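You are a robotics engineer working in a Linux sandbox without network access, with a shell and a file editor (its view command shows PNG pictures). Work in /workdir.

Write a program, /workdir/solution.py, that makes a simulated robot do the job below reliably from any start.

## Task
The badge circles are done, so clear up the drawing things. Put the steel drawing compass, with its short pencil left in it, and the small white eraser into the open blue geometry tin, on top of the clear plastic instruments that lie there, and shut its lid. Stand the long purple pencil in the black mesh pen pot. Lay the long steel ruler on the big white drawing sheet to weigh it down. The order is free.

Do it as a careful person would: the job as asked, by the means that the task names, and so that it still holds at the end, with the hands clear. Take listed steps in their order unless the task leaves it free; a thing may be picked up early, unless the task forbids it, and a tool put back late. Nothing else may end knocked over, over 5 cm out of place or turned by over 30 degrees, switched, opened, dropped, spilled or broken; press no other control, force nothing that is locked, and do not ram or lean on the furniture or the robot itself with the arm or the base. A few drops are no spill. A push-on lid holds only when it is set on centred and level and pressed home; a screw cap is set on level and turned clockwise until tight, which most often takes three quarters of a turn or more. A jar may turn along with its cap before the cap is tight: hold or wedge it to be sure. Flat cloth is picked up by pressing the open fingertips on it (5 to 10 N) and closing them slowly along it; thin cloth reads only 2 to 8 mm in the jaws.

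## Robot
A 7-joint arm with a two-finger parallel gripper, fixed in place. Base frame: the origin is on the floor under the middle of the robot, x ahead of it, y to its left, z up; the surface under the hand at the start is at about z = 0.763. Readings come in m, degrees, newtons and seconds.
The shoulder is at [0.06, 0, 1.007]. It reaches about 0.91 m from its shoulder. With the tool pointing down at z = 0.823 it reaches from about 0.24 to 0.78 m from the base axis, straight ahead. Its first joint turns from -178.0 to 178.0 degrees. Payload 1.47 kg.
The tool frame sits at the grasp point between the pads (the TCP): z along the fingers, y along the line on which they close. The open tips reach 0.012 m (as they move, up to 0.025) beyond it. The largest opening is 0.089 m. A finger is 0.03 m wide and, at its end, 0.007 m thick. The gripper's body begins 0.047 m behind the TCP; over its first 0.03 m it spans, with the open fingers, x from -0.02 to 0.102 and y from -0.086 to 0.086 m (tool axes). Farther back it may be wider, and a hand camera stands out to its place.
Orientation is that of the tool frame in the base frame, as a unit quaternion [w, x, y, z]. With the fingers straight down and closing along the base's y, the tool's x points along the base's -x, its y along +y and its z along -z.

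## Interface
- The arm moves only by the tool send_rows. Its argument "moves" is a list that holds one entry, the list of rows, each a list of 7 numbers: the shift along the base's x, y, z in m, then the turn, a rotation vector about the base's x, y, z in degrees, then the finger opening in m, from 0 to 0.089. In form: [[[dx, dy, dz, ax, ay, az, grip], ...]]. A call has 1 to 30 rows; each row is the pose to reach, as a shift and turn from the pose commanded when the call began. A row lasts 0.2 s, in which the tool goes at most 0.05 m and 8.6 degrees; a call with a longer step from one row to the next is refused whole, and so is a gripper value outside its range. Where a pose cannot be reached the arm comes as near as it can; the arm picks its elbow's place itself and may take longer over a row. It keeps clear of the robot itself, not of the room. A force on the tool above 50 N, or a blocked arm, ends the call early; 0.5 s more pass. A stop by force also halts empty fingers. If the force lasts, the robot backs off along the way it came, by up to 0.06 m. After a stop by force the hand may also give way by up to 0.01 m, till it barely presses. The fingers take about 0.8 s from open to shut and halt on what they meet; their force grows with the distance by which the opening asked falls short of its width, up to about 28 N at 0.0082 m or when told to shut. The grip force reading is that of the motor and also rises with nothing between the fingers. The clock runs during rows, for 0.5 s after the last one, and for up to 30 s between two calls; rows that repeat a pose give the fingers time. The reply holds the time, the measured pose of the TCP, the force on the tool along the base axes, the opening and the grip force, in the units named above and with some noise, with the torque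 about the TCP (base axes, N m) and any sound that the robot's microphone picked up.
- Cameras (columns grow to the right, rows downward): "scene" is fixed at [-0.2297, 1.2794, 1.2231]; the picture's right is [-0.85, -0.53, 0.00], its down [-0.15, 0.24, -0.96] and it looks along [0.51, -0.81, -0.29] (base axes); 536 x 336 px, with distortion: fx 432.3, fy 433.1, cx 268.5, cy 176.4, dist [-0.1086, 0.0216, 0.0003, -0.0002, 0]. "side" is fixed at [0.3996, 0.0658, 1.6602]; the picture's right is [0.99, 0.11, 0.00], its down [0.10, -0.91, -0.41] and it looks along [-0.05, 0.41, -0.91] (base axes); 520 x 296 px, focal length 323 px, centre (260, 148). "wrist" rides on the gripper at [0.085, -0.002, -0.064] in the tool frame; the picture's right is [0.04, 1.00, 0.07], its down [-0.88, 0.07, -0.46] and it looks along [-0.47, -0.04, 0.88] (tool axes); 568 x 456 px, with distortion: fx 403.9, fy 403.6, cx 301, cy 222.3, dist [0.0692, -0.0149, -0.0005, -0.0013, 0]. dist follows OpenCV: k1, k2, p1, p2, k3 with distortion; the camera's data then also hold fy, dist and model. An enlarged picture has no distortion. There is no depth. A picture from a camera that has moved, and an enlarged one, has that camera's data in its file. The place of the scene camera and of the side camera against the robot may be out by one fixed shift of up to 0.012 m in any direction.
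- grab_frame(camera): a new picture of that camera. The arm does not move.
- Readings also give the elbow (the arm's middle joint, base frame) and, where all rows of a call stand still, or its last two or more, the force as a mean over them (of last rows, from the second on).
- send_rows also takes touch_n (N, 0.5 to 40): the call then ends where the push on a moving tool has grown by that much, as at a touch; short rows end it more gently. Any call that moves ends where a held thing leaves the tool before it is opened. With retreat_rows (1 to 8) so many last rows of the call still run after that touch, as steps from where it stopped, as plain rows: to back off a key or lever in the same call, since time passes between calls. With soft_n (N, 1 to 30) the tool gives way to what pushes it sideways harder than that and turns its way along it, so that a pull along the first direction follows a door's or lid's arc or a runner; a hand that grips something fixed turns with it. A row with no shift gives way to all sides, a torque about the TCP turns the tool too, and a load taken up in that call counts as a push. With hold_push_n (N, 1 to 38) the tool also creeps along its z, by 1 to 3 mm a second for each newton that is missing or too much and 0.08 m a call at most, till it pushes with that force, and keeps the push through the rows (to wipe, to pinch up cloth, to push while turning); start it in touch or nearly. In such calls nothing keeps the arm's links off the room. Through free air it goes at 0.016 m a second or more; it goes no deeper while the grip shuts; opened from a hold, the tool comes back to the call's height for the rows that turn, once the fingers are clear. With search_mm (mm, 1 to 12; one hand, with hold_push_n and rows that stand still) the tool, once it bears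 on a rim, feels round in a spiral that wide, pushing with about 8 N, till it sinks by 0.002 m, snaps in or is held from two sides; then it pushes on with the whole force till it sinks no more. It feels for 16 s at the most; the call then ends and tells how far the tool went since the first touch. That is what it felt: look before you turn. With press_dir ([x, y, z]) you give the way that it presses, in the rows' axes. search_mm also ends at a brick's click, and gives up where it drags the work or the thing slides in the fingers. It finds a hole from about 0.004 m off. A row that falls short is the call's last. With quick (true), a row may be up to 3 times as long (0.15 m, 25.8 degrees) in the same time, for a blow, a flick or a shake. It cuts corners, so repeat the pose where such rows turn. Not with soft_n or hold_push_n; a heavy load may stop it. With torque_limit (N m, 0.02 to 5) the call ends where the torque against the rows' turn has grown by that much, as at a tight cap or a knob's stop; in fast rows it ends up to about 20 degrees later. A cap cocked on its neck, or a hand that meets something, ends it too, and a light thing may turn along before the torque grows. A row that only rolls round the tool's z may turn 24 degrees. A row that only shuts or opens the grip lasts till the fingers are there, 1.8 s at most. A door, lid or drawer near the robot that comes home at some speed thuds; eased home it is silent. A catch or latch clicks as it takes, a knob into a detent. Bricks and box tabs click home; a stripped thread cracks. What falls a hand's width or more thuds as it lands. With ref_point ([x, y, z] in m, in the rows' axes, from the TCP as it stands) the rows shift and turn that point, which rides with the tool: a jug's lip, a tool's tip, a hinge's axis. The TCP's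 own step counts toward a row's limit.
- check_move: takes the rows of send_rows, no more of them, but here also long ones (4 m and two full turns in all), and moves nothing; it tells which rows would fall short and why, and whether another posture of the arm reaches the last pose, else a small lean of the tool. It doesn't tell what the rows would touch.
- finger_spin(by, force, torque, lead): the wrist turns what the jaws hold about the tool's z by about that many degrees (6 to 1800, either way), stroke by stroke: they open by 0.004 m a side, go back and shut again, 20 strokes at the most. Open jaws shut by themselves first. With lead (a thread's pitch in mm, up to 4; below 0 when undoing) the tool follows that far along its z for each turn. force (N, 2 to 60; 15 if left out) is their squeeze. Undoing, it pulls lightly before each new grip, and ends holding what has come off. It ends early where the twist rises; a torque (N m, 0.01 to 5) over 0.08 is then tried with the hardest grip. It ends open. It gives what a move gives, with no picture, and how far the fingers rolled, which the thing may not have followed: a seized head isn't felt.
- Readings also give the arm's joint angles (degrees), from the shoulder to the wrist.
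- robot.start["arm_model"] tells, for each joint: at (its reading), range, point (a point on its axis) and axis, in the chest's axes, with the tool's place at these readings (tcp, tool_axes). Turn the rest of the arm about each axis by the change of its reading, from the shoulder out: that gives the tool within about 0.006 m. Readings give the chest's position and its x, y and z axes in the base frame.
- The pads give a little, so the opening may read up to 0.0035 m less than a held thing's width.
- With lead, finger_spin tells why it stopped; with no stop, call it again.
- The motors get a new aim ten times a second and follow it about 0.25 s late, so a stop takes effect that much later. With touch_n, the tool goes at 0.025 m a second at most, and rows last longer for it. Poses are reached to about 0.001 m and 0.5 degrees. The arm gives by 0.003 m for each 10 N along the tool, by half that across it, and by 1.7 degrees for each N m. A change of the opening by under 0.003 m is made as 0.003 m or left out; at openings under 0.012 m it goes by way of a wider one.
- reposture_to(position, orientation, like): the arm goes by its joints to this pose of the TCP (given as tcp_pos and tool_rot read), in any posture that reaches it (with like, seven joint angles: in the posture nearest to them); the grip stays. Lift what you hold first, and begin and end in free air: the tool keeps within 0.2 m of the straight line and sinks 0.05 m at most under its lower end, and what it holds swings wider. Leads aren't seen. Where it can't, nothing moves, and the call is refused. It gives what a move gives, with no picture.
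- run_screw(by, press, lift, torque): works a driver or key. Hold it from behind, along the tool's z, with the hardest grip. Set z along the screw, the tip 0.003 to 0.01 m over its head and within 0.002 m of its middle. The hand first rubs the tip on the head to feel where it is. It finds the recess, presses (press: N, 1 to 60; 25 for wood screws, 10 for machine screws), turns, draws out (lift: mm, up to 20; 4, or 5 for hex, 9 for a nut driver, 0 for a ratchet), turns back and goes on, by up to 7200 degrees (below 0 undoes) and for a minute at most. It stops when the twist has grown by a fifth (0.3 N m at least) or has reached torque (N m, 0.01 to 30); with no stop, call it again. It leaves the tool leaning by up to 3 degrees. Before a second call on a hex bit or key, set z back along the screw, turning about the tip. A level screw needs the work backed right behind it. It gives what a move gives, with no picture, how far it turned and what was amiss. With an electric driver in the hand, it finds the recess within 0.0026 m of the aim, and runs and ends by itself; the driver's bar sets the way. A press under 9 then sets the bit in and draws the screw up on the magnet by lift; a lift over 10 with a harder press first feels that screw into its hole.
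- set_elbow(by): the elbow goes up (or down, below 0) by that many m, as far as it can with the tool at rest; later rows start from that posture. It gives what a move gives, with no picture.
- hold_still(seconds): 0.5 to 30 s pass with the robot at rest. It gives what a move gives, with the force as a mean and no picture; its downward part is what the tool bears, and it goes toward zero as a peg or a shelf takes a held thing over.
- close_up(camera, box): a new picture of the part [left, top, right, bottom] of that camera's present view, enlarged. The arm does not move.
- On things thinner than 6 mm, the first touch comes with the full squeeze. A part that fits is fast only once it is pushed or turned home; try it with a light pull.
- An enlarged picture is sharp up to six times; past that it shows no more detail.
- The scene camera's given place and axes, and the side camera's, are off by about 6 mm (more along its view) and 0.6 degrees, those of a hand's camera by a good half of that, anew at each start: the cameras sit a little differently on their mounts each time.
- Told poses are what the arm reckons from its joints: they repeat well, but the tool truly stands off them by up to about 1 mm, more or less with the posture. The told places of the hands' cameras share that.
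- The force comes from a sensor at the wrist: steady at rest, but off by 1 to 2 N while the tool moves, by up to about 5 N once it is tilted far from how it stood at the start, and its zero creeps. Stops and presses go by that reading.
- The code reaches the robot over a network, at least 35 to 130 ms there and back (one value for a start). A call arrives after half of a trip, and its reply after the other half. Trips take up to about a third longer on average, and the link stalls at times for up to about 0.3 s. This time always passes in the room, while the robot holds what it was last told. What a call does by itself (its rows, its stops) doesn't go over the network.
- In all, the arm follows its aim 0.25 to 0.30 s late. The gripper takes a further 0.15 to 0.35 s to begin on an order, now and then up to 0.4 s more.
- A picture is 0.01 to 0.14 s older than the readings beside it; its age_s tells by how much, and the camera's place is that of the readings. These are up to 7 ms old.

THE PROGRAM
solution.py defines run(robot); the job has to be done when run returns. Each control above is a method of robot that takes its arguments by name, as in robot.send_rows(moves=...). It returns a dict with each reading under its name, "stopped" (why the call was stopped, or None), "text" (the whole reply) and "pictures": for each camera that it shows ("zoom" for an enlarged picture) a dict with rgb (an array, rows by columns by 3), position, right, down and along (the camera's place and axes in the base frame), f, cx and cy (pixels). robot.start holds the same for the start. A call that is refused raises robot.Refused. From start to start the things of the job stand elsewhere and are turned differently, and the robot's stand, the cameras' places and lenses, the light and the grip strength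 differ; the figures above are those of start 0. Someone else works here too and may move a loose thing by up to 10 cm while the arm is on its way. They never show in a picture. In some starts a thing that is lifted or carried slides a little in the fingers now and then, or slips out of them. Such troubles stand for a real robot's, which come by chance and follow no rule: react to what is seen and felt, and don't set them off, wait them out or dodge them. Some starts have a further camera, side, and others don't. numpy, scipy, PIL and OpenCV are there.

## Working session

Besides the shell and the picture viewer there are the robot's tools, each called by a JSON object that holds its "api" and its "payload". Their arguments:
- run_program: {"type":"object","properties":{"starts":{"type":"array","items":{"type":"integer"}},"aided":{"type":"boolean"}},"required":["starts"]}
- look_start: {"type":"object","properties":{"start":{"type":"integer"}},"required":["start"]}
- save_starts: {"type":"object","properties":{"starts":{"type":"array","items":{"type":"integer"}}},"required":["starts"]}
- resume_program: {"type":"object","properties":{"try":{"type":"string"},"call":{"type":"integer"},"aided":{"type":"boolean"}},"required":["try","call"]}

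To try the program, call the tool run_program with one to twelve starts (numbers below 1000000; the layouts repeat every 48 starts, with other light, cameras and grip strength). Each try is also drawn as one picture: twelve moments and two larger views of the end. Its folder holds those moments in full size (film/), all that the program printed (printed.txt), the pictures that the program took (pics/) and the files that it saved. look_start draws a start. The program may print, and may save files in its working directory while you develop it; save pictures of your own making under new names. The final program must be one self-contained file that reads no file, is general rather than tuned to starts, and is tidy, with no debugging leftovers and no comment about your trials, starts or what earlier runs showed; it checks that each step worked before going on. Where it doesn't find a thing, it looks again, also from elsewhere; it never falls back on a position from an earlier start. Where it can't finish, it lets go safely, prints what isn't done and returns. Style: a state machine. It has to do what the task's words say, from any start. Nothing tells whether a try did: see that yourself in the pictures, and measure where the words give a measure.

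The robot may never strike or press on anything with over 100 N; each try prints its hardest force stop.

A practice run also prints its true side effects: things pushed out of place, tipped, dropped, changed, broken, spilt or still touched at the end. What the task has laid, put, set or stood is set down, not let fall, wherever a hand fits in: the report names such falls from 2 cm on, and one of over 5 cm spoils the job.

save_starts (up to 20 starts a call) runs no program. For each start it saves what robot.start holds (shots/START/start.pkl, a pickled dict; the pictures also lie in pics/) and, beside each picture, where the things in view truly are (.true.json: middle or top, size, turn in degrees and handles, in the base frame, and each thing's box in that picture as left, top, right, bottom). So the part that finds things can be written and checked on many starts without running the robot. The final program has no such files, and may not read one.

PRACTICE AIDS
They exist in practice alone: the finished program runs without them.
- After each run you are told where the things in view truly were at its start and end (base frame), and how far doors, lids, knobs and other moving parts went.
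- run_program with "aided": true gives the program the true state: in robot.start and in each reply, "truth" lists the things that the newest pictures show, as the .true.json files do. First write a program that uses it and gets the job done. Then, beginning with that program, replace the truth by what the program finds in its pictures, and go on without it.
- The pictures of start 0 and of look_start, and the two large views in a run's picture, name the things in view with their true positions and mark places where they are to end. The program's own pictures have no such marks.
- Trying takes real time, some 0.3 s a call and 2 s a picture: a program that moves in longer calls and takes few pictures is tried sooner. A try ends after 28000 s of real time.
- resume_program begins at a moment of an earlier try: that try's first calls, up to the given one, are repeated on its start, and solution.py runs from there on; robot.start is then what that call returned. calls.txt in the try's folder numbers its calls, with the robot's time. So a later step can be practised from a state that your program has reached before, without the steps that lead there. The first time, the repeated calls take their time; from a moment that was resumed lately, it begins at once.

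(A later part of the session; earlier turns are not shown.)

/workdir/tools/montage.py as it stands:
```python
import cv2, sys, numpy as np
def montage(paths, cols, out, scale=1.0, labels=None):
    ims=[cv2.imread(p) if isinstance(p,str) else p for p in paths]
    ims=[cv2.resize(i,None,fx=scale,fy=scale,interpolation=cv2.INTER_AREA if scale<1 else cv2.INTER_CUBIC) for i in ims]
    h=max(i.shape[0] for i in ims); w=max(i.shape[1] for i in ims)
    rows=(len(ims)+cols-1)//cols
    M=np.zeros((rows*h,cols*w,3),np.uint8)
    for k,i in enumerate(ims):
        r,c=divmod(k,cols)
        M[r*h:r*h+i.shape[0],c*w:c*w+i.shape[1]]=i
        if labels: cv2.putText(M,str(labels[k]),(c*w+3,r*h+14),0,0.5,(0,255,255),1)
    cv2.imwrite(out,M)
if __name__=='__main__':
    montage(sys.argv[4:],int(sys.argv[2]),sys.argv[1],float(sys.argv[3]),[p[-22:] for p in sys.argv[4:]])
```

View /workdir/tmp/side.png

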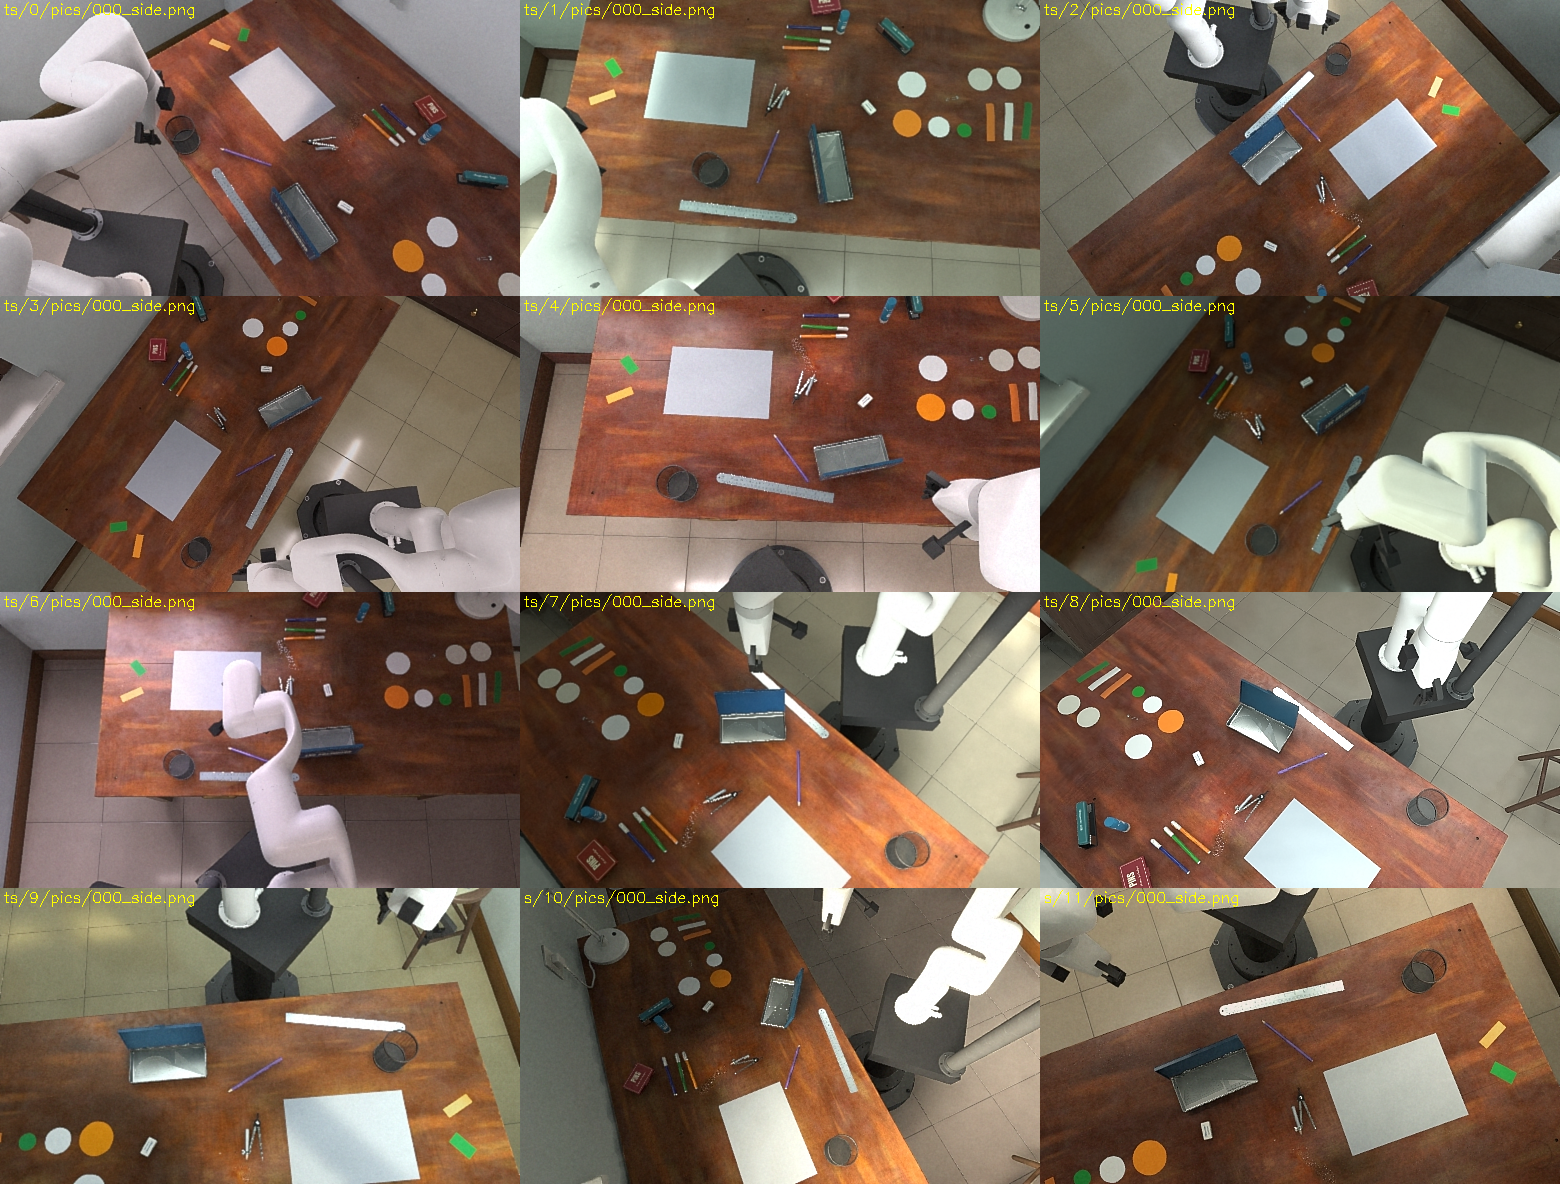

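View /workdir/tmp/wrist.png

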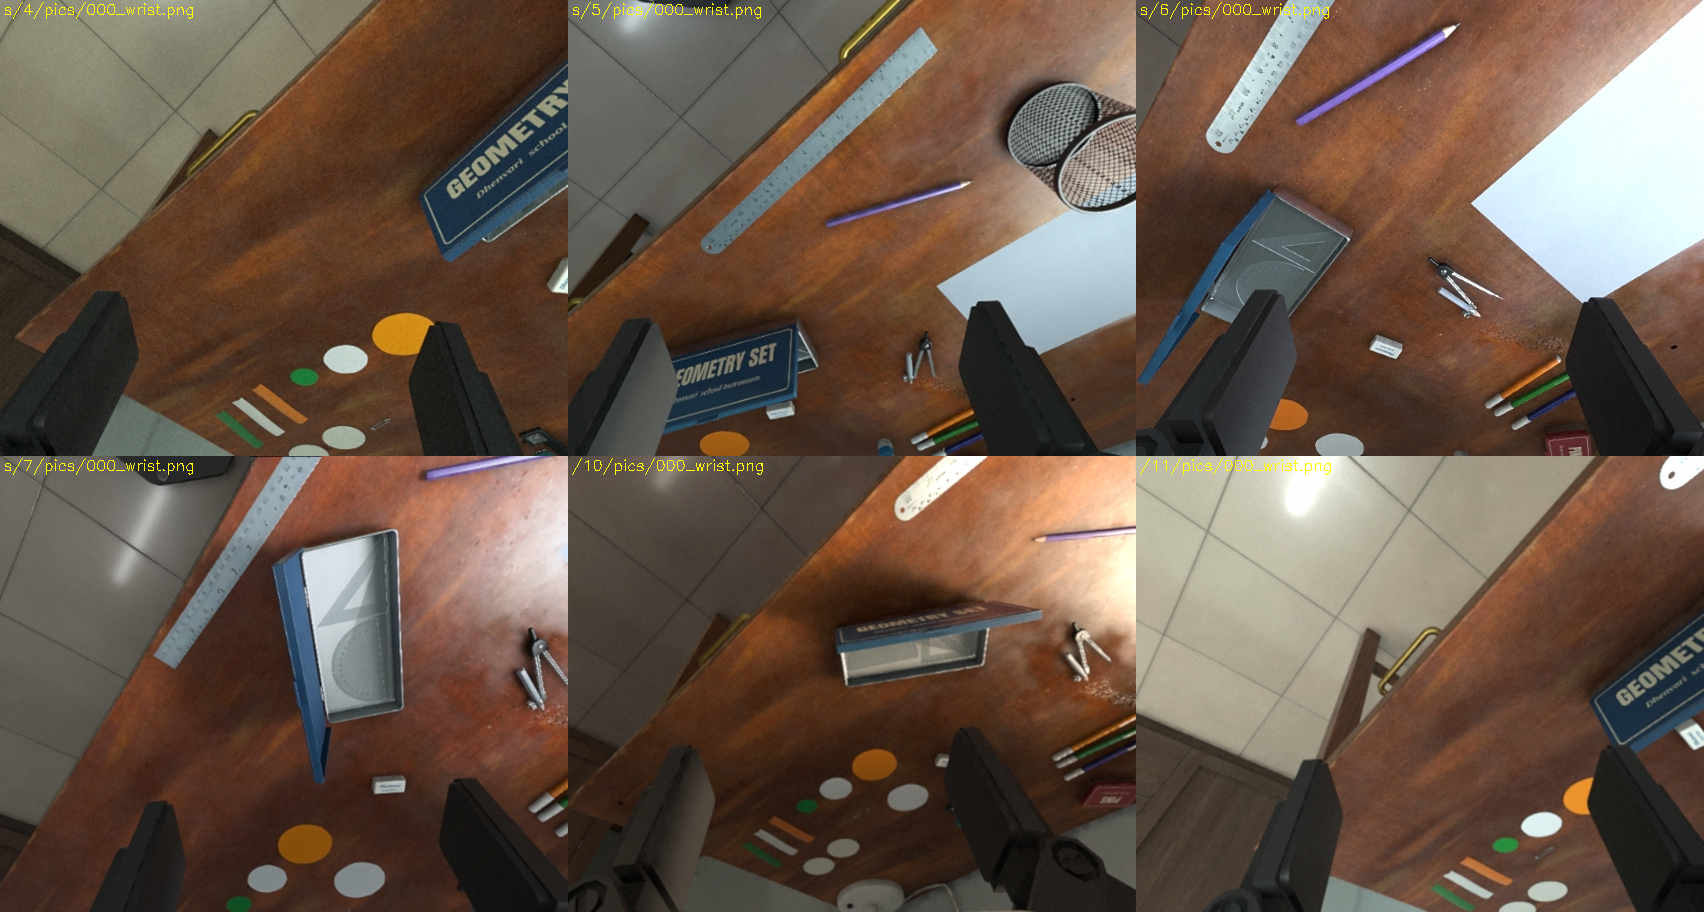

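```bash
cd /workdir && mkdir -p exp && cat > exp/lib0.py <<'EOF'
import pickle
import numpy as np, cv2
from scipy.spatial.transform import Rotation as Rot
np.set_printoptions(precision=4, suppress=True, linewidth=160)
UP=np.array([0,0,1.0])
def unit(v): v=np.asarray(v,float); return v/np.linalg.norm(v)
def hd(deg): a=np.radians(deg); return np.array([np.cos(a),np.sin(a),0])
def turn(axis,deg): return Rot.from_rotvec(unit(axis)*np.radians(deg)).as_matrix()
def tool(yaw,pitch=0,roll=0):
    x=hd(yaw); z=-UP; R=np.column_stack([x,np.cross(z,x),z])
    return R@turn([0,1,0],pitch)@turn([1,0,0],roll)
def tip(w): return np.sqrt(0.055**2-(w/2-0.009)**2)-0.030
class Arm:
    def __init__(s,robot):
        s.r=robot; s.take(robot.start); s.grip=min(0.089,s.w); s.n=0; s.truth={}; s.note(robot.start)
    def note(s,o):
        for t in o.get('truth',[]) or []:
            s.truth[t['name']+('_top' if 'top' in t else '')]=t
    def take(s,o):
        s.o=o; s.p=np.array(o['tcp_pos']); q=o['tool_rot']; s.R=Rot.from_quat([*q[1:],q[0]]).as_matrix(); s.w=o['grip_width']; s.f=np.array(o['force']); s.q=np.array(o['joint angles'])
        return o
    def rows(s,p,R,g,step=0.04,ang=8):
        d=np.asarray(p)-s.p; rv=Rot.from_matrix(R@s.R.T).as_rotvec(degrees=True)
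        n=int(max(1,np.ceil(np.linalg.norm(d)/step),np.ceil(np.linalg.norm(rv)/ang)))
        return [[*map(float,d*k/n),*map(float,rv*k/n),float(g)] for k in range(1,n+1)]
    def go(s,p=None,R=None,g=None,step=0.04,ang=8,say=None,**kw):
        p=s.p if p is None else p; R=s.R if R is None else R
        if g is not None: s.grip=g
        for _ in range(5):
            rows=s.rows(p,R,s.grip,step,ang)
            o=s.take(s.r.send_rows(moves=[rows[:30]],**kw)); s.note(o)
            if o['stopped'] or len(rows)<=30: break
        if say or o['stopped']: print(say,'t',o['t'],'p',s.p,'err',s.p-p,'f',s.f,'w',s.w,'q',s.q,'stop',o['stopped'])
        return o
    def yaw(s): return np.degrees(np.arctan2(s.R[1,0],s.R[0,0]))
    def pic(s,cam='wrist',name=None):
        o=s.r.grab_frame(camera=cam); s.note(o); P=o['pictures'][cam]
        if name: cv2.imwrite(name+'.png',P['rgb'][...,::-1])
        return P
    def zoom(s,cam,pt,half,name,P=None):
        P=P or s.pic(cam); d=np.asarray(pt)-P['position']; z=d@P['along']
        u=P['cx']+P['f']*d@P['right']/z; v=P['cy']+P['f']*d@P['down']/z; h=half*P['f']/z
        H,W=P['rgb'].shape[:2]
        try:
            o=s.r.close_up(camera=cam,box=[int(max(0,u-h)),int(max(0,v-h*.8)),int(min(W,u+h)),int(min(H,v+h*.8))])
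        except s.r.Refused as e:
            print('refused',e); return
        s.note(o); Z=o['pictures']['zoom']; cv2.imwrite(name+'.png',Z['rgb'][...,::-1]); return Z
EOF
cat > exp/e1.py <<'EOF'
def run(robot):
    A=Arm(robot); zt=0.763
    o=A.go([0.3,0.3,1.1],tool(90),say='a'); print(o['text']); print(o.keys(), list(o['pictures']))
    o=A.go([0.38,0.38,1.25],tool(45,28),say='survey')
    A.pic('wrist','survey'); o=robot.grab_frame(camera='scene'); print(o.keys(), o['text'])
    print(robot.check_move(moves=[[[0.5,0.5,0,0,0,0,0.05]]]))
    print(robot.check_move(moves=[[[0.05,0.05,-0.1,0,0,0,0.05]]]))
    for nm,key,half in (('compass','drawing compass',0.075),('tin','geometry tin inside_top',0.13),('eraser','eraser',0.05)):
        c=np.array(A.truth[key].get('centre',A.truth[key].get('top')))
        R=tool(45,28); cam=R@np.array([0.085,0,-0.064])
        A.go(c+UP*0.3-cam,R,say=nm)
        P=A.pic('wrist',nm+'_w'); Z=A.zoom('wrist',c,half,nm+'_z',P); print({k:(v if k!='rgb' else v.shape) for k,v in Z.items()})
    c=np.array(A.truth['drawing compass']['centre'])
    A.go(c+UP*0.05,tool(115),say='low'); A.zoom('wrist',c,0.07,'compass_low')
    A.go(c+UP*0.1,tool(122),g=0.02,say='low'); A.zoom('scene',A.p+UP*0.06,0.18,'grip_a')
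    A.go(c+UP*0.1,tool(32),g=0.02,say='low'); A.zoom('scene',A.p+UP*0.06,0.18,'grip_b')
    A.zoom('scene',np.array(A.truth['geometry tin inside_top']['top'])+UP*0.04,0.12,'tin_s')
    for k,t in A.truth.items(): print(t)
EOF
cat exp/lib0.py exp/e1.py > solution.py
```

```text
(no output)
```

{"api": "run_program", "payload": {"starts": [0], "aided": true}}

```text
start 0: the program ran to its end; ended at 19 s after 26 calls; force stops 0; side effects: none; picture: runs/003_start0/film.png
truly, at the start (base frame, m): drawing compass middle [0.536, 0.48, 0.768], turned -65.0 degrees; geometry tin inside top [0.493, 0.249, 0.765], turned 129.0 degrees; eraser middle [0.607, 0.299, 0.769], turned 153.0 degrees; geometry tin lid middle [0.459, 0.221, 0.833], turned to 88.0 degrees (shut 0.0, open 115.0); long pencil middle [0.309, 0.416, 0.766], turned 167.0 degrees; pen pot top [0.127, 0.443, 0.767], turned -159.0 degrees; steel ruler middle [0.33, 0.252, 0.763], turned 132.0 degrees; drawing sheet middle [0.394, 0.663, 0.763], its own corners [[0.216, 0.699, 0.763], [0.42, 0.483, 0.763], [0.573, 0.627, 0.763], [0.369, 0.843, 0.763]], 100% lying open; pen pot middle [0.127, 0.443, 0.812], turned -159.0 degrees; left table drawer middle [0.271, 0.529, 0.668], slid to 0.0 (shut 0.0, open 0.3); set square middle [0.46, 0.29, 0.766], turned 129.0 degrees
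truly, at the end (base frame, m): drawing compass middle [0.536, 0.48, 0.768], turned -65.0 degrees; geometry tin inside top [0.493, 0.249, 0.765], turned 129.0 degrees; eraser middle [0.607, 0.299, 0.769], turned 153.0 degrees; geometry tin lid middle [0.459, 0.221, 0.833], turned to 88.0 degrees (shut 0.0, open 115.0); long pencil middle [0.309, 0.416, 0.766], turned 167.0 degrees; pen pot top [0.127, 0.443, 0.767], turned -159.0 degrees; steel ruler middle [0.33, 0.252, 0.763], turned 132.0 degrees; drawing sheet middle [0.394, 0.663, 0.763], its own corners [[0.216, 0.699, 0.763], [0.42, 0.483, 0.763], [0.573, 0.627, 0.763], [0.369, 0.843, 0.763]], 100% lying open; short pencil middle [0.553, 0.474, 0.768], turned 11.0 degrees; compass needle leg middle [0.533, 0.502, 0.766], turned to 23.6 degrees (shut 6.0, open 90.0); compass clamp nut middle [0.57, 0.468, 0.769], turned to 0.0 degrees (shut 0.0, open 180.0); compass head middle [0.497, 0.488, 0.768], turned to 11.8 degrees (shut 0.0, open 48.0); sketch pen middle [0.709, 0.558, 0.768], turned 47.0 degrees; set square middle [0.46, 0.29, 0.766], turned 129.0 degrees; sketch pen middle [0.733, 0.576, 0.768], turned 42.0 degrees; pen cap middle [0.751, 0.519, 0.768], turned 47.0 degrees
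truly, parts that move: geometry tin lid turns from 0 (shut) to 115 (open) degrees: 88 at the start, 88 to 88 on the way, 88 at the end; left table drawer slides from 0 (shut) to 300 (open) mm: 0 at the start, 0 to 0 on the way, 0 at the end; compass head turns from 0 (shut) to 48 (open) degrees: 11.8 at the start, 11.8 to 11.8 on the way, 11.8 at the end; compass needle leg turns from 6 (shut) to 90 (open) degrees: 23.6 at the start, 23.6 to 23.6 on the way, 23.6 at the end; compass clamp nut turns from 0 (shut) to 180 (open) degrees: 0 at the start, 0 to 0 on the way, 0 at the end
ntre': [0.33, 0.252, 0.763], 'size': [0.318, 0.026, 0.001], 'yaw': 132.0, 'tilt': 0, 'foot_top_z': [0.763, 0.764]}
{'name': 'drawing sheet', 'centre': [0.394, 0.663, 0.763], 'corners': [[0.369, 0.843, 0.763], [0.216, 0.699, 0.763], [0.42, 0.483, 0.763], [0.573, 0.627, 0.763]], 'top_z': 0.763, 'own_corners': [[0.216, 0.699, 0.763], [0.42, 0.483, 0.763], [0.573, 0.627, 0.763], [0.369, 0.843, 0.763]], 'lies_open': 1.0}
{'name': 'pen pot', 'centre': [0.127, 0.443, 0.812], 'size': [0.08, 0.08, 0.098], 'yaw': -159.0, 'tilt': 0, 'foot_top_z': [0.763, 0.861]}
{'name': 'left table drawer', 'centre': [0.271, 0.529, 0.668], 'handles': [[0.127, 0.385, 0.685]], 'moves': 'slides', 'axis': [-0.71, -0.71, 0.0], 'now': 0.0, 'shut_open': [0.0, 0.3]}
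{'name': 'set square', 'centre': [0.46, 0.29, 0.766], 'size': [0.075, 0.075, 0.001], 'yaw': 129.0, 'tilt': 0, 'foot_top_z': [0.765, 0.766]}
{'name': 'geometry tin', 'centre': [0.493, 0.249, 0.774], 'size': [0.19, 0.088, 0.022], 'yaw': 129.0, 'tilt': 0, 'foot_top_z': [0.763, 0.785]}
{'name': 'protractor', 'centre': [0.518, 0.219, 0.766], 'size': [0.1, 0.056, 0.001], 'yaw': 131.0, 'tilt': 0, 'foot_top_z': [0.765, 0.766]}
{'name': 'compass head', 'centre': [0.497, 0.488, 0.768], 'moves': 'turns', 'axis': [0.02, 0.09, 1.0], 'pivot': [0.497, 0.488, 0.768], 'now': 11.8, 'shut_open': [0.0, 48.0]}
{'name': 'short pencil', 'centre': [0.553, 0.474, 0.768], 'size': [0.074, 0.008, 0.007], 'yaw': 11.0, 'tilt': 5, 'foot_top_z': [0.764, 0.773]}
{'name': 'compass needle leg', 'centre': [0.533, 0.502, 0.766], 'handles': [[0.544, 0.504, 0.766]], 'moves': 'turns', 'axis': [0.02, 0.09, 1.0], 'pivot': [0.497, 0.488, 0.768], 'now': 23.6, 'shut_open': [6.0, 90.0]}
{'name': 'compass clamp nut', 'centre': [0.57, 0.468, 0.769], 'handles': [[0.57, 0.468, 0.769]], 'moves': 'turns', 'axis': [0.19, -0.98, 0.08], 'pivot': [0.57, 0.468, 0.769], 'now': 0.0, 'shut_open': [0.0, 180.0]}
{'name': 'sketch pen', 'centre': [0.733, 0.576, 0.768], 'size': [0.009, 0.009, 0.131], 'yaw': 42.0, 'tilt': 90, 'foot_top_z': [0.763, 0.773]}
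{'name': 'large paper disc', 'centre': [0.775, 0.191, 0.763], 'corners': [[0.81, 0.211, 0.763], [0.765, 0.229, 0.763], [0.74, 0.171, 0.763], [0.795, 0.156, 0.763]], 'top_z': 0.763, 'own_corners': [[0.735, 0.191, 0.763], [0.775, 0.151, 0.763], [0.815, 0.191, 0.763], [0.775, 0.231, 0.763]], 'lies_open': 1.0}
{'name': 'pen cap', 'centre': [0.751, 0.519, 0.768], 'size': [0.012, 0.01, 0.032], 'yaw': 47.0, 'tilt': 90, 'foot_top_z': [0.763, 0.773]}
```

```bash
cd /workdir && ls runs/003_start0 runs/003_start0/* | head -60; head -48 runs/003_start0/printed.txt | cut -c1-700; cat runs/003_start0/calls.txt | head -8 | cut -c1-200; cd runs/003_start0; python3 ../../tools/montage.py ../../tmp/m.png 3 1 $(for n in survey tin_z eraser_z compass_z compass_low tin_s grip_a grip_b; do find . -name $n.png; done)
```

```text
runs/003_start0/calls.txt
runs/003_start0/compass_low.png
runs/003_start0/compass_w.png
runs/003_start0/compass_z.png
runs/003_start0/eraser_w.png
runs/003_start0/eraser_z.png
runs/003_start0/film.png
runs/003_start0/grip_a.png
runs/003_start0/grip_b.png
runs/003_start0/printed.txt
runs/003_start0/solution.py
runs/003_start0/survey.png
runs/003_start0/tin_s.png
runs/003_start0/tin_w.png
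runs/003_start0/tin_z.png

runs/003_start0:
calls.txt
compass_low.png
compass_w.png
compass_z.png
eraser_w.png
eraser_z.png
film
film.png
grip_a.png
grip_b.png
pics
printed.txt
solution.py
survey.png
tin_s.png
tin_w.png
tin_z.png

runs/003_start0/film:
00_0s.png
01_5s.png
02_5s.png
03_5s.png
04_11s.png
05_11s.png
06_16s.png
07_16s.png
08_19s.png
09_19s.png
10_19s.png
11_19s.png

runs/003_start0/pics:
000_scene.json
000_scene.png
000_side.json
000_side.png
000_wrist.json
000_wrist.png
004_wrist.json
004_wrist.png
005_scene.json
005_scene.png
a t 3.0 p [0.3005 0.2999 1.1004] err [ 0.0005 -0.0001  0.0004] f [-0.1 -0.2 -0.2] w 0.0888 q [ 55.3 -18.   -3.3 113.3  -0.9  84.5 -37.7] stop None
t: 3.0
tcp_pos: [0.3005, 0.2999, 1.1004]
tool_rot: [-0.001, 0.708, 0.707, 0.001]
force: [-0.1, -0.2, -0.2]
wrist_torque: [0.02, -0.01, 0.0]
grip_width: 0.0888
finger_force: 0.0
joint angles: [55.3, -18.0, -3.3, 113.3, -0.9, 84.5, -37.7]
elbow: [0.039, -0.0349, 1.3021]
joints allow a turn about the tool's z of: [220.0, -140.0]
chest position: [-0.0003, -0.0001, 1.0069]
chest axes: [[1.0, 0.0, 0.0], [0.0, 1.0, 0.0], [0.0, 0.0, 1.0]]
dict_keys(['stopped', 'text', 't', 'tcp_pos', 'tool_rot', 'force', 'wrist_torque', 'grip_width', 'finger_force', 'joint angles', 'elbow', "joints allow a turn about the tool's z of", 'chest position', 'chest axes', 'truth', 'pictures']) []
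survey t 5.0 p [0.3798 0.3803 1.25  ] err [-0.0002  0.0003  0.    ] f [ 0.1 -0.3 -0.1] w 0.0888 q [ 48.  -12.3   2.6  93.4  -1.9  71.4   5.9] stop None
dict_keys(['stopped', 'text', 'taken', 'truth', 'pictures']) taken
{'stopped': None, 'text': 'would fall short: row 1 (row 1: the arm is stretched; short by 0.531 m and 0.0 degrees; no clear posture reaches the last pose from here)', 'would fall short': 'row 1 (row 1: the arm is stretched; short by 0.531 m and 0.0 degrees; no clear posture reaches the last pose from here)', 'truth': [{'name': 'drawing compass', 'centre': [0.536, 0.48, 0.768], 'size': [0.046, 0.066, 0.01], 'yaw': -65.0, 'tilt': 5, 'foot_top_z': [0.76, 0.776]}, {'name': 'geometry tin inside', 'top': [0.493, 0.249, 0.765], 'size': [0.182, 0.08], 'yaw': 129.0}, {'name': 'eraser', 'centre': [0.607, 0.299, 0.769], 'size': [0.04, 0.02, 0.012], 'yaw': 153.0, 'tilt': 0, 'foot_top_z': [0.763, 0.775]}
{'stopped': None, 'text': 'every row is in reach', 'every row is in reach': '', 'truth': [{'name': 'drawing compass', 'centre': [0.536, 0.48, 0.768], 'size': [0.046, 0.066, 0.01], 'yaw': -65.0, 'tilt': 5, 'foot_top_z': [0.76, 0.776]}, {'name': 'geometry tin inside', 'top': [0.493, 0.249, 0.765], 'size': [0.182, 0.08], 'yaw': 129.0}, {'name': 'eraser', 'centre': [0.607, 0.299, 0.769], 'size': [0.04, 0.02, 0.012], 'yaw': 153.0, 'tilt': 0, 'foot_top_z': [0.763, 0.775]}, {'name': 'geometry tin lid', 'centre': [0.459, 0.221, 0.833], 'handles': [[0.46, 0.222, 0.879]], 'moves': 'turns', 'axis': [0.63, -0.78, 0.0], 'pivot': [0.458, 0.22, 0.784], 'now': 88.0, 'shut_open': [0.0, 115.0]}, {'name': 'lon
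compass t 7.6 p [0.5037 0.4477 0.9705] err [-0.0005 -0.0005 -0.0011] f [ 0.  -0.3 -0.1] w 0.0888 q [ 48.4  13.6  -3.2 110.3   1.3  28.1  -0.8] stop None
{'position': array([0.5328, 0.4794, 1.0678]), 'right': array([ 0.7555, -0.6541, -0.037 ]), 'down': array([-0.6548, -0.7558, -0.0069]), 'along': array([-0.0234,  0.0295, -0.9993]), 'f': 1131.9, 'cx': 236.5, 'cy': 229.9, 'age_s': 0.014, 'rgb': (453, 568, 3)}
tin t 9.7 p [0.461  0.2177 0.9691] err [-0.0002  0.0005  0.0005] f [ 0.  -0.2  0.3] w 0.0888 q [ 38.  -18.4 -11.4 145.5  11.7  26.3 -28.2] stop None
{'position': array([0.4899, 0.2493, 1.0659]), 'right': array([ 0.7554, -0.6542, -0.0373]), 'down': array([-0.6549, -0.7557, -0.0078]), 'along': array([-0.023 ,  0.0303, -0.9993]), 'f': 660.6, 'cx': 255.0, 'cy': 226.0, 'age_s': 0.025, 'rgb': (453, 568, 3)}
eraser t 11.2 p [0.5762 0.2673 0.9724] err [ 0.001   0.0001 -0.0002] f [ 0.1 -0.3  0.2] w 0.0888 q [ 39.1   5.6 -13.6 119.6  20.5  29.8 -34.5] stop None
{'position': array([0.605 , 0.2989, 1.0687]), 'right': array([ 0.7497, -0.6608, -0.0368]), 'down': array([-0.6615, -0.75  , -0.0065]), 'along': array([-0.0233,  0.0293, -0.9993]), 'f': 1695.7, 'cx': 216.8, 'cy': 223.5, 'age_s': 0.02, 'rgb': (453, 568, 3)}
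low t 14.1 p [0.5354 0.4793 0.818 ] err [-0.0006 -0.0007 -0.    ] f [ 0.1 -0.4  0.1] w 0.0888 q [ 47.1  50.3  -3.1  67.2   2.8  62.4 -71. ] stop None
low t 15.7 p [0.5355 0.4804 0.8688] err [-0.0005  0.0004  0.0008] f [-0.1 -0.1 -0.1] w 0.0201 q [ 46.1  47.7  -1.4  63.1   1.2  69.1 -77.3] stop None
low t 18.9 p [0.5364 0.4802 0.8675] err [ 0.0004  0.0002 -0.0005] f [ 0.1 -0.2  0. ] w 0.0201 q [ 55.1  49.6 -17.6  61.9  14.5  70.8   6.6] stop None
{'name': 'drawing compass', 'centre': [0.536, 0.48, 0.768], 'size': [0.046, 0.066, 0.01], 'yaw': -65.0, 'tilt': 5, 'foot_top_z': [0.76, 0.776]}
{'name': 'geometry tin inside', 'top': [0.493, 0.249, 0.765], 'size': [0.182, 0.08], 'yaw': 129.0}
{'name': 'eraser', 'centre': [0.607, 0.299, 0.769], 'size': [0.04, 0.02, 0.012], 'yaw': 153.0, 'tilt': 0, 'foot_top_z': [0.763, 0.775]}
{'name': 'geometry tin lid', 'centre': [0.459, 0.221, 0.833], 'handles': [[0.46, 0.222, 0.879]], 'moves': 'turns', 'axis': [0.63, -0.78, 0.0], 'pivot': [0.458, 0.22, 0.784], 'now': 88.0, 'shut_open': [0.0, 115.0]}
{'name': 'long pencil', 'centre': [0.309, 0.416, 0.766], 'size': [0.165, 0.008, 0.007], 'yaw': 167.0, 'tilt': 0, 'foot_top_z': [0.763, 0.77]}
{'name': 'pen pot', 'top': [0.127, 0.443, 0.767], 'size': [0.055, 0.055], 'yaw': -159.0}
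{'name': 'steel ruler', 'centre': [0.33, 0.252, 0.763], 'size': [0.318, 0.026, 0.001], 'yaw': 132.0, 'tilt': 0, 'foot_top_z': [0.763, 0.764]}
{'name': 'drawing sheet', 'centre': [0.394, 0.663, 0.763], 'corners': [[0.369, 0.843, 0.763], [0.216, 0.699, 0.763], [0.42, 0.483, 0.763], [0.573, 0.627, 0.763]], 'top_z': 0.763, 'own_corners': [[0.216, 0.699, 0.763], [0.42, 0.483, 0.763], [0.573, 0.627, 0.763], [0.369, 0.843, 0.763]], 'lies_open': 1.0}
{'name': 'pen pot', 'centre': [0.127, 0.443, 0.812], 'size': [0.08, 0.08, 0.098], 'yaw': -159.0, 'tilt': 0, 'foot_top_z': [0.763, 0.861]}
{'name': 'left table drawer', 'centre': [0.271, 0.529, 0.668], 'handles': [[0.127, 0.385, 0.685]], 'moves': 'slides', 'axis': [-0.71, -0.71, 0.0], 'now': 0.0, 'shut_open': [0.0, 0.3]}
{'name': 'set square', 'centre': [0.46, 0.29, 0.766], 'size': [0.075, 0.075, 0.001], 'yaw': 129.0, 'tilt': 0, 'foot_top_z': [0.765, 0.766]}
{'name': 'geometry tin', 'centre': [0.493, 0.249, 0.774], 'size': [0.19, 0.088, 0.022], 'yaw': 129.0, 'tilt': 0, 'foot_top_z': [0.763, 0.785]}
{'name': 'protractor', 'centre': [0.518, 0.219, 0.766], 'size': [0.1, 0.056, 0.001], 'yaw': 131.0, 'tilt': 0, 'foot_top_z': [0.765, 0.766]}
{'name': 'compass head', 'centre': [0.497, 0.488, 0.768], 'moves': 'turns', 'axis': [0.02, 0.09, 1.0], 'pivot': [0.497, 0.488, 0.768], 'now': 11.8, 'shut_open': [0.0, 48.0]}
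{'name': 'short pencil', 'centre': [0.553, 0.474, 0.768], 'size': [0.074, 0.008, 0.007], 'yaw': 11.0, 'tilt': 5, 'foot_top_z': [0.764, 0.773]}
{'name': 'compass needle leg', 'centre': [0.533, 0.502, 0.766], 'handles': [[0.544, 0.504, 0.766]], 'moves': 'turns', 'axis': [0.02, 0.09, 1.0], 'pivot': [0.497, 0.488, 0.768], 'now': 23.6, 'shut_open': [6.0, 90.0]}
{'name': 'compass clamp nut', 'centre': [0.57, 0.468, 0.769], 'handles': [[0.57, 0.468, 0.769]], 'moves': 'turns', 'axis': [0.19, -0.98, 0.08], 'pivot': [0.57, 0.468, 0.769], 'now': 0.0, 'shut_open': [0.0, 180.0]}
{'name': 'sketch pen', 'centre': [0.733, 0.576, 0.768], 'size': [0.009, 0.009, 0.131], 'yaw': 42.0, 'tilt': 90, 'foot_top_z': [0.763, 0.773]}
{'name': 'large paper disc', 'centre': [0.775, 0.191, 0.763], 'corners': [[0.81, 0.211, 0.763], [0.765, 0.229, 0.763], [0.74, 0.171, 0.763], [0.795, 0.156, 0.763]], 'top_z': 0.763, 'own_corners': [[0.735, 0.191, 0.763], [0.775, 0.151, 0.763], [0.815, 0.191, 0.763], [0.775, 0.231, 0.763]], 'lies_open': 1.0}
{'name': 'pen cap', 'centre': [0.751, 0.519, 0.768], 'size': [0.012, 0.01, 0.032], 'yaw': 47.0, 'tilt': 90, 'foot_top_z': [0.763, 0.773]}
1 3.0 s send_rows
2 5.0 s send_rows
3 5.0 s grab_frame
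4 5.1 s grab_frame
5 5.2 s check_move
6 5.3 s check_move
7 7.6 s send_rows
8 7.7 s grab_frame
```

View /workdir/tmp/m.png

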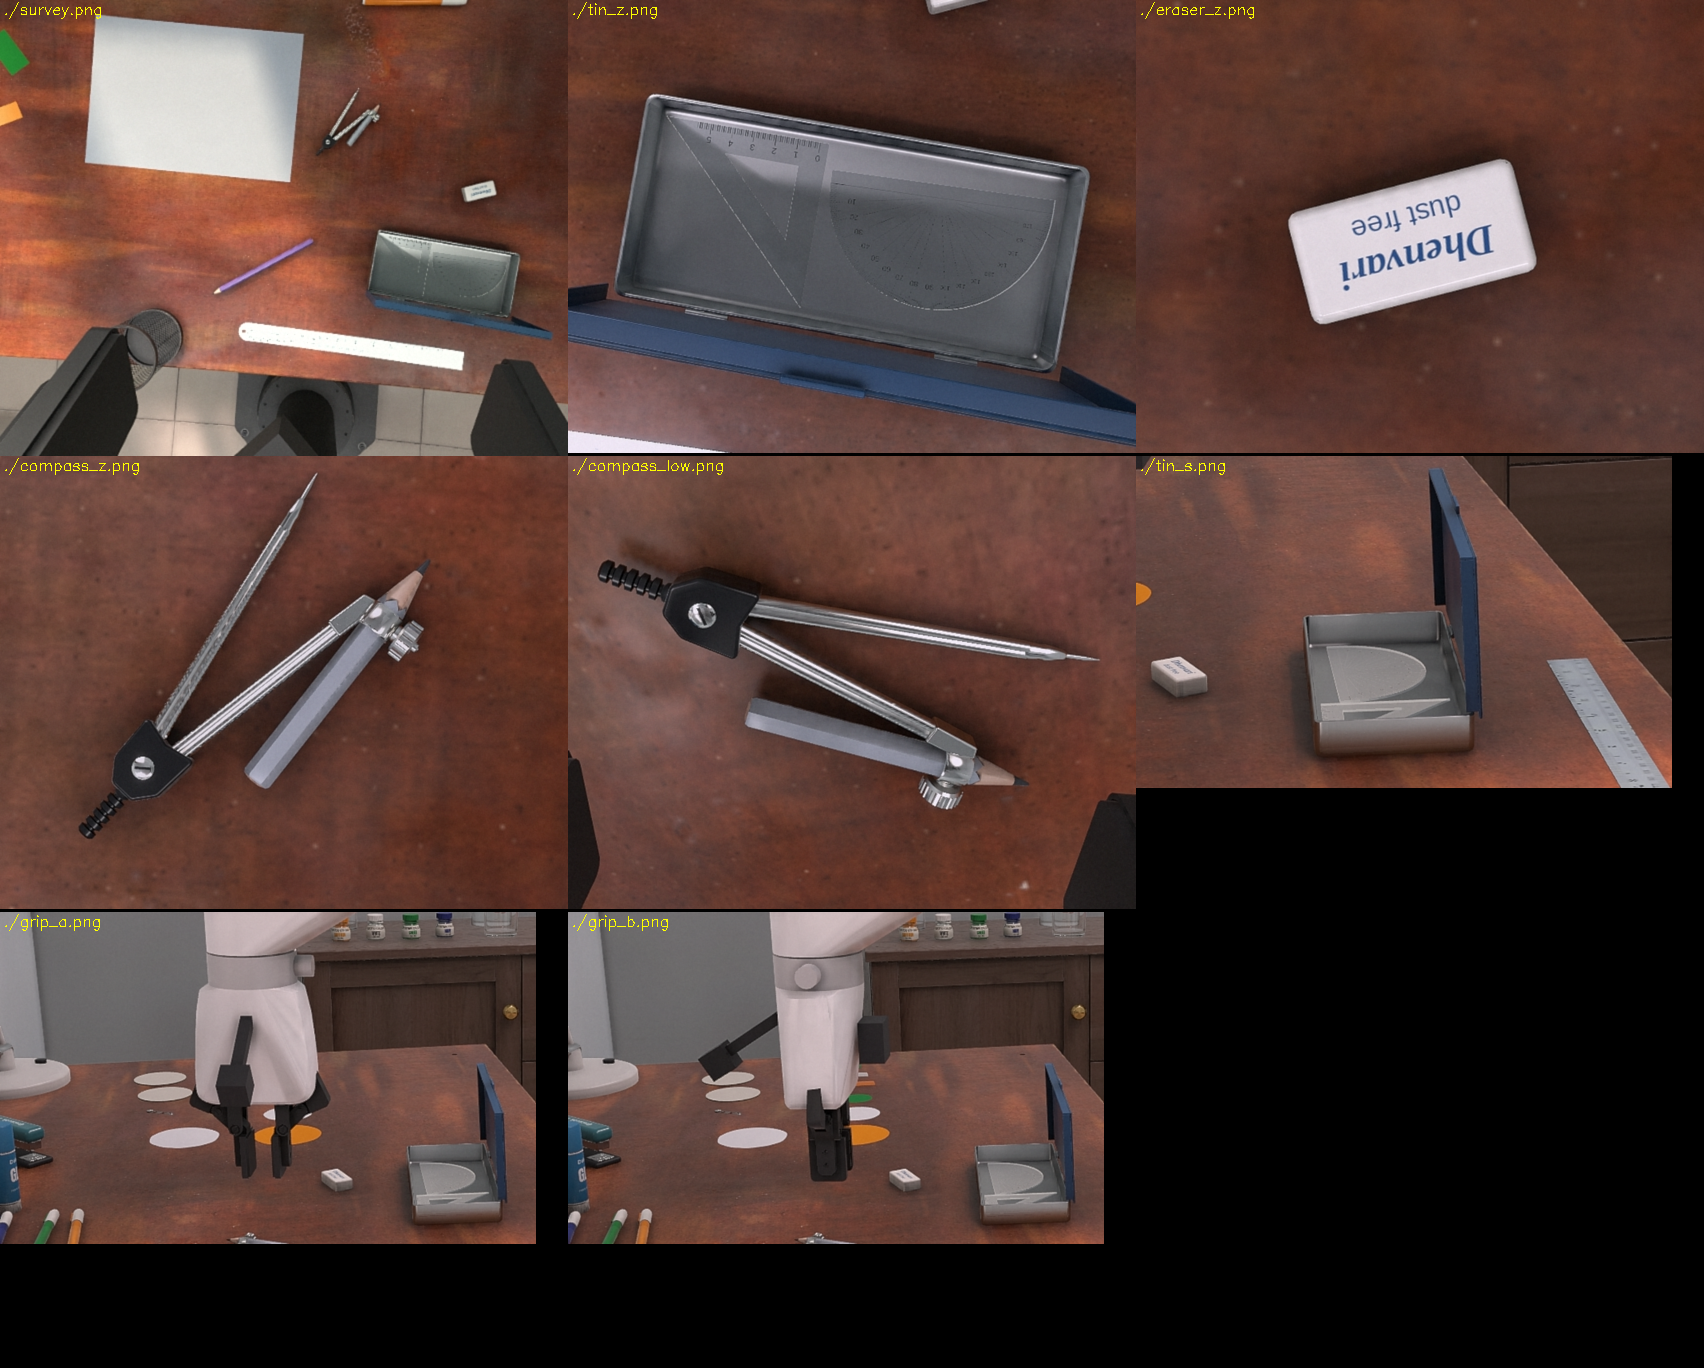

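```bash
cd /workdir && cat > exp/e2.py <<'EOF'
def look(A,c,h=0.3,yaw=45,name=None):
    R=tool(yaw,28); A.go(np.array([c[0],c[1],0.763+h])-R@np.array([0.085,0,-0.064]),R,g=0.089); return A.pic('wrist',name)
def T(A,k): t=A.truth[k]; return np.array(t.get('centre',t.get('top')))
def show(A,*ks):
    for k in ks:
        t=A.truth[k]; print('  >',k,t.get('centre',t.get('top')),t.get('yaw'),t.get('tilt'),t.get('now'))
def pick(A,p,R,zt,w):
    A.go([p[0],p[1],A.p[2]],R,g=w); A.go([p[0],p[1],zt+tip(w)+0.006],R)
    A.go(A.p-UP*0.012,R,step=0.001,touch_n=3,say='touch')
    print('table',A.p[2]-tip(w))
    A.go(A.p+UP*0.004,R,say='up'); A.go(None,R,g=0,say='shut'); print(A.o['finger_force'])
    A.go(A.p+UP*0.04,R,step=0.01,say='lift')
def run(robot):
    A=Arm(robot); zt=A.truth['drawing sheet']['top_z']
    look(A,T(A,'drawing compass'),0.25)
    head=T(A,'compass head'); ax=A.truth['drawing compass']['yaw']+74
    tin=T(A,'geometry tin inside_top'); ty=A.truth['geometry tin inside_top']['yaw']; lid=A.truth['geometry tin lid']['now']
    L=hd(ty); F=hd(ty-90)
    pick(A,head-hd(ax)*0.002,tool(ax),zt,0.04)
    A.pic('wrist','held'); A.zoom('scene',A.p,0.1,'held_s')
    R=turn(L,max(0,108-lid))@tool(ty-180)
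    tipp=tin+L*0.052; tipp[2]=zt+0.04
    A.go(tipp+F*0.07-R[:,2]*0.025,R,step=0.025); A.go(tipp-R[:,2]*0.025,R,step=0.015,say='over')
    A.pic('wrist','over'); A.zoom('scene',A.p,0.1,'over_s'); show(A,'drawing compass','compass head','geometry tin lid')
    A.go(A.p-UP*0.04,R,step=0.0015,touch_n=2.5,say='set'); A.zoom('scene',A.p,0.1,'set_s')
    A.go(None,R,g=0.028,say='open'); A.go(A.p-R[:,2]*0.12,R,step=0.02)
    look(A,tin+F*0.03,name='in1'); show(A,'drawing compass','compass head','geometry tin lid','geometry tin')
    e=T(A,'eraser'); ey=(A.truth['eraser']['yaw']-30+90)%180-90+30
    pick(A,e,tool(ey),zt,0.04)
    R=turn(L,max(0,100-lid))@tool(ty-90)
    tipp=tin-L*0.06; tipp[2]=zt+0.04
    A.go(tipp+F*0.07-R[:,2]*0.025,R,step=0.025); A.go(tipp-R[:,2]*0.025,R,step=0.015,say='over')
    A.go(A.p-UP*0.042,R,step=0.0015,touch_n=2.5,say='set'); A.zoom('scene',A.p,0.1,'set2_s')
    A.go(None,R,g=0.028,say='open'); A.go(A.p-R[:,2]*0.12,R,step=0.02)
    look(A,tin+F*0.03,name='in2'); show(A,'drawing compass','eraser','geometry tin lid','geometry tin')
    piv=np.array(A.truth['geometry tin lid']['pivot']); R=tool(ty-90)
    def at(a,r,off=0):
        d=F*np.cos(np.radians(a))+UP*np.sin(np.radians(a)); nrm=-F*np.sin(np.radians(a))+UP*np.cos(np.radians(a))
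        return piv+d*r+nrm*off-F*0.015+UP*0.025
    A.go(at(lid,0.08,0.015)+UP*0.05,R,g=0.02); A.go(at(lid,0.08,0.015),R,say='behind')
    for a in (80,65,50,35,20,10):
        A.go(at(a,0.075,0.002),R,step=0.005,say=f'lid{a}'); A.pic('side'); show(A,'geometry tin lid','geometry tin inside_top')
    A.go(at(0,0.075,-0.008),R,step=0.001,touch_n=25,say='press'); print(A.o['text'][-200:])
    A.go(A.p+UP*0.05,R); look(A,tin,name='shut'); show(A,'geometry tin lid','geometry tin')
EOF
cat exp/lib0.py exp/e2.py > solution.py
```

```text
(no output)
```

{"api": "run_program", "payload": {"starts": [0], "aided": true}}

```text
start 0: the program ran to its end; ended at 74 s after 56 calls; force stops 0; side effects: none; picture: runs/004_start0/film.png
truly, at the start (base frame, m): drawing compass middle [0.536, 0.48, 0.768], turned -65.0 degrees; geometry tin inside top [0.493, 0.249, 0.765], turned 129.0 degrees; eraser middle [0.607, 0.299, 0.769], turned 153.0 degrees; geometry tin lid middle [0.459, 0.221, 0.833], turned to 88.0 degrees (shut 0.0, open 115.0); long pencil middle [0.309, 0.416, 0.766], turned 167.0 degrees; pen pot top [0.127, 0.443, 0.767], turned -159.0 degrees; steel ruler middle [0.33, 0.252, 0.763], turned 132.0 degrees; drawing sheet middle [0.394, 0.663, 0.763], its own corners [[0.216, 0.699, 0.763], [0.42, 0.483, 0.763], [0.573, 0.627, 0.763], [0.369, 0.843, 0.763]], 100% lying open; pen pot middle [0.127, 0.443, 0.812], turned -159.0 degrees; left table drawer middle [0.271, 0.529, 0.668], slid to 0.0 (shut 0.0, open 0.3); set square middle [0.46, 0.29, 0.766], turned 129.0 degrees
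truly, at the end (base frame, m): drawing compass middle [0.477, 0.252, 0.772], turned -127.0 degrees; geometry tin inside top [0.496, 0.25, 0.765], turned 129.0 degrees; eraser middle [0.532, 0.202, 0.772], turned -141.0 degrees; geometry tin lid middle [0.498, 0.252, 0.786], turned to -0.0 degrees (shut 0.0, open 115.0); long pencil middle [0.309, 0.416, 0.766], turned 167.0 degrees; pen pot top [0.127, 0.443, 0.767], turned -159.0 degrees; steel ruler middle [0.33, 0.252, 0.763], turned 132.0 degrees; drawing sheet middle [0.394, 0.663, 0.763], its own corners [[0.216, 0.699, 0.763], [0.42, 0.483, 0.763], [0.573, 0.627, 0.763], [0.369, 0.843, 0.763]], 100% lying open; compass clamp nut middle [0.482, 0.216, 0.772], turned to 0.0 degrees (shut 0.0, open 180.0); short pencil middle [0.478, 0.234, 0.772], turned -52.0 degrees; geometry tin middle [0.496, 0.25, 0.774], turned 129.0 degrees; compass needle leg middle [0.495, 0.264, 0.77], turned to 23.5 degrees (shut 6.0, open 90.0); compass head middle [0.466, 0.29, 0.772], turned to 11.7 degrees (shut 0.0, open 48.0); protractor middle [0.52, 0.22, 0.766], turned 131.0 degrees; set square middle [0.465, 0.294, 0.766], turned 129.0 degrees; large paper disc middle [0.775, 0.191, 0.763], its own corners [[0.735, 0.191, 0.763], [0.775, 0.151, 0.763], [0.815, 0.191, 0.763], [0.775, 0.231, 0.763]], 100% lying open
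truly, parts that move: geometry tin lid turns from 0 (shut) to 115 (open) degrees: 88 at the start, -0 to 88 on the way, -0 at the end; left table drawer slides from 0 (shut) to 300 (open) mm: 0 at the start, 0 to 0 on the way, 0 at the end; compass head turns from 0 (shut) to 48 (open) degrees: 11.8 at the start, 11.7 to 11.8 on the way, 11.7 at the end; compass needle leg turns from 6 (shut) to 90 (open) degrees: 23.6 at the start, 23.5 to 23.6 on the way, 23.5 at the end; compass clamp nut turns from 0 (shut) to 180 (open) degrees: 0 at the start, 0 to 0 on the way, 0 at the end
  16.9  59.8 -26.3] stop None
  > drawing compass [0.475, 0.251, 0.772] -127.0 5 None
  > eraser [0.529, 0.201, 0.772] -141.0 0 None
  > geometry tin lid [0.459, 0.221, 0.833] None None 88.0
  > geometry tin [0.493, 0.249, 0.774] 129.0 0 None
behind t 57.2 p [0.4374 0.2036 0.8887] err [ 0.0005 -0.0003 -0.0008] f [-0.4  0.   0. ] w 0.0195 q [ 58.8  -2.  -30.2 132.7  -1.7  49.1  -9.2] stop None
lid80 t 58.8 p [0.4547 0.2193 0.8837] err [-0.0002  0.0008  0.0005] f [-0.2 -0.2  0. ] w 0.0195 q [ 58.7   3.1 -29.8 128.4   1.7  48.9 -11.1] stop None
  > geometry tin lid [0.464, 0.226, 0.832] None None 79.3
  > geometry tin inside_top [0.493, 0.249, 0.765] 129.0 None None
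lid65 t 60.2 p [0.4698 0.2299 0.8777] err [ 0.0002 -0.0005 -0.0001] f [-0.2 -0.1  0.1] w 0.0195 q [ 57.9   7.4 -29.3 124.7   5.2  48.9 -13.5] stop None
  > geometry tin lid [0.474, 0.233, 0.829] None None 64.3
  > geometry tin inside_top [0.493, 0.249, 0.765] 129.0 None None
lid50 t 61.7 p [0.4826 0.2411 0.8676] err [-0.      0.0002 -0.0001] f [ 0.  -0.1  0.1] w 0.0195 q [ 57.3  11.7 -28.4 121.6   7.1  48.3 -14.7] stop None
  > geometry tin lid [0.482, 0.24, 0.822] None None 48.8
  > geometry tin inside_top [0.493, 0.249, 0.765] 129.0 None None
lid35 t 63.3 p [0.493  0.2494 0.853 ] err [-0.0002 -0.0001 -0.0007] f [0. 0. 0.] w 0.0195 q [ 56.   15.7 -27.3 119.2  10.1  47.3 -16.3] stop None
  > geometry tin lid [0.489, 0.246, 0.812] None None 33.4
  > geometry tin inside_top [0.493, 0.249, 0.765] 129.0 None None
lid20 t 64.7 p [0.5009 0.2555 0.8369] err [0.0003 0.     0.0004] f [-0.1 -0.1 -0.1] w 0.0195 q [ 55.3  19.1 -26.4 117.6  11.4  45.9 -16.8] stop None
  > geometry tin lid [0.494, 0.249, 0.801] None None 18.7
  > geometry tin inside_top [0.493, 0.249, 0.765] 129.0 None None
lid10 t 66.0 p [0.5031 0.2576 0.8239] err [-0.0004 -0.0002 -0.0001] f [ 0.1 -0.2 -0.1] w 0.0195 q [ 56.7  21.3 -27.8 117.7  13.8  43.9 -18.3] stop None
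  > geometry tin lid [0.495, 0.251, 0.792] None None 8.0
  > geometry tin inside_top [0.493, 0.249, 0.765] 129.0 None None
press t 71.3 p [0.5064 0.259  0.8127] err [0.0018 0.0002 0.0117] f [-6.9 -4.4 20.9] w 0.0205 q [ 55.1  23.2 -26.4 116.8  15.6  43.1 -20. ] stop None
 1.258]
joints allow a turn about the tool's z of: [220.0, -200.0]
chest position: [-0.0008, -0.0004, 1.0069]
chest axes: [[1.0, 0.0, 0.0005], [0.0, 1.0, 0.0003], [-0.0005, -0.0003, 1.0]]
heard: click
  > geometry tin lid [0.498, 0.252, 0.786] None None -0.0
  > geometry tin [0.496, 0.25, 0.774] 129.0 0 None
```

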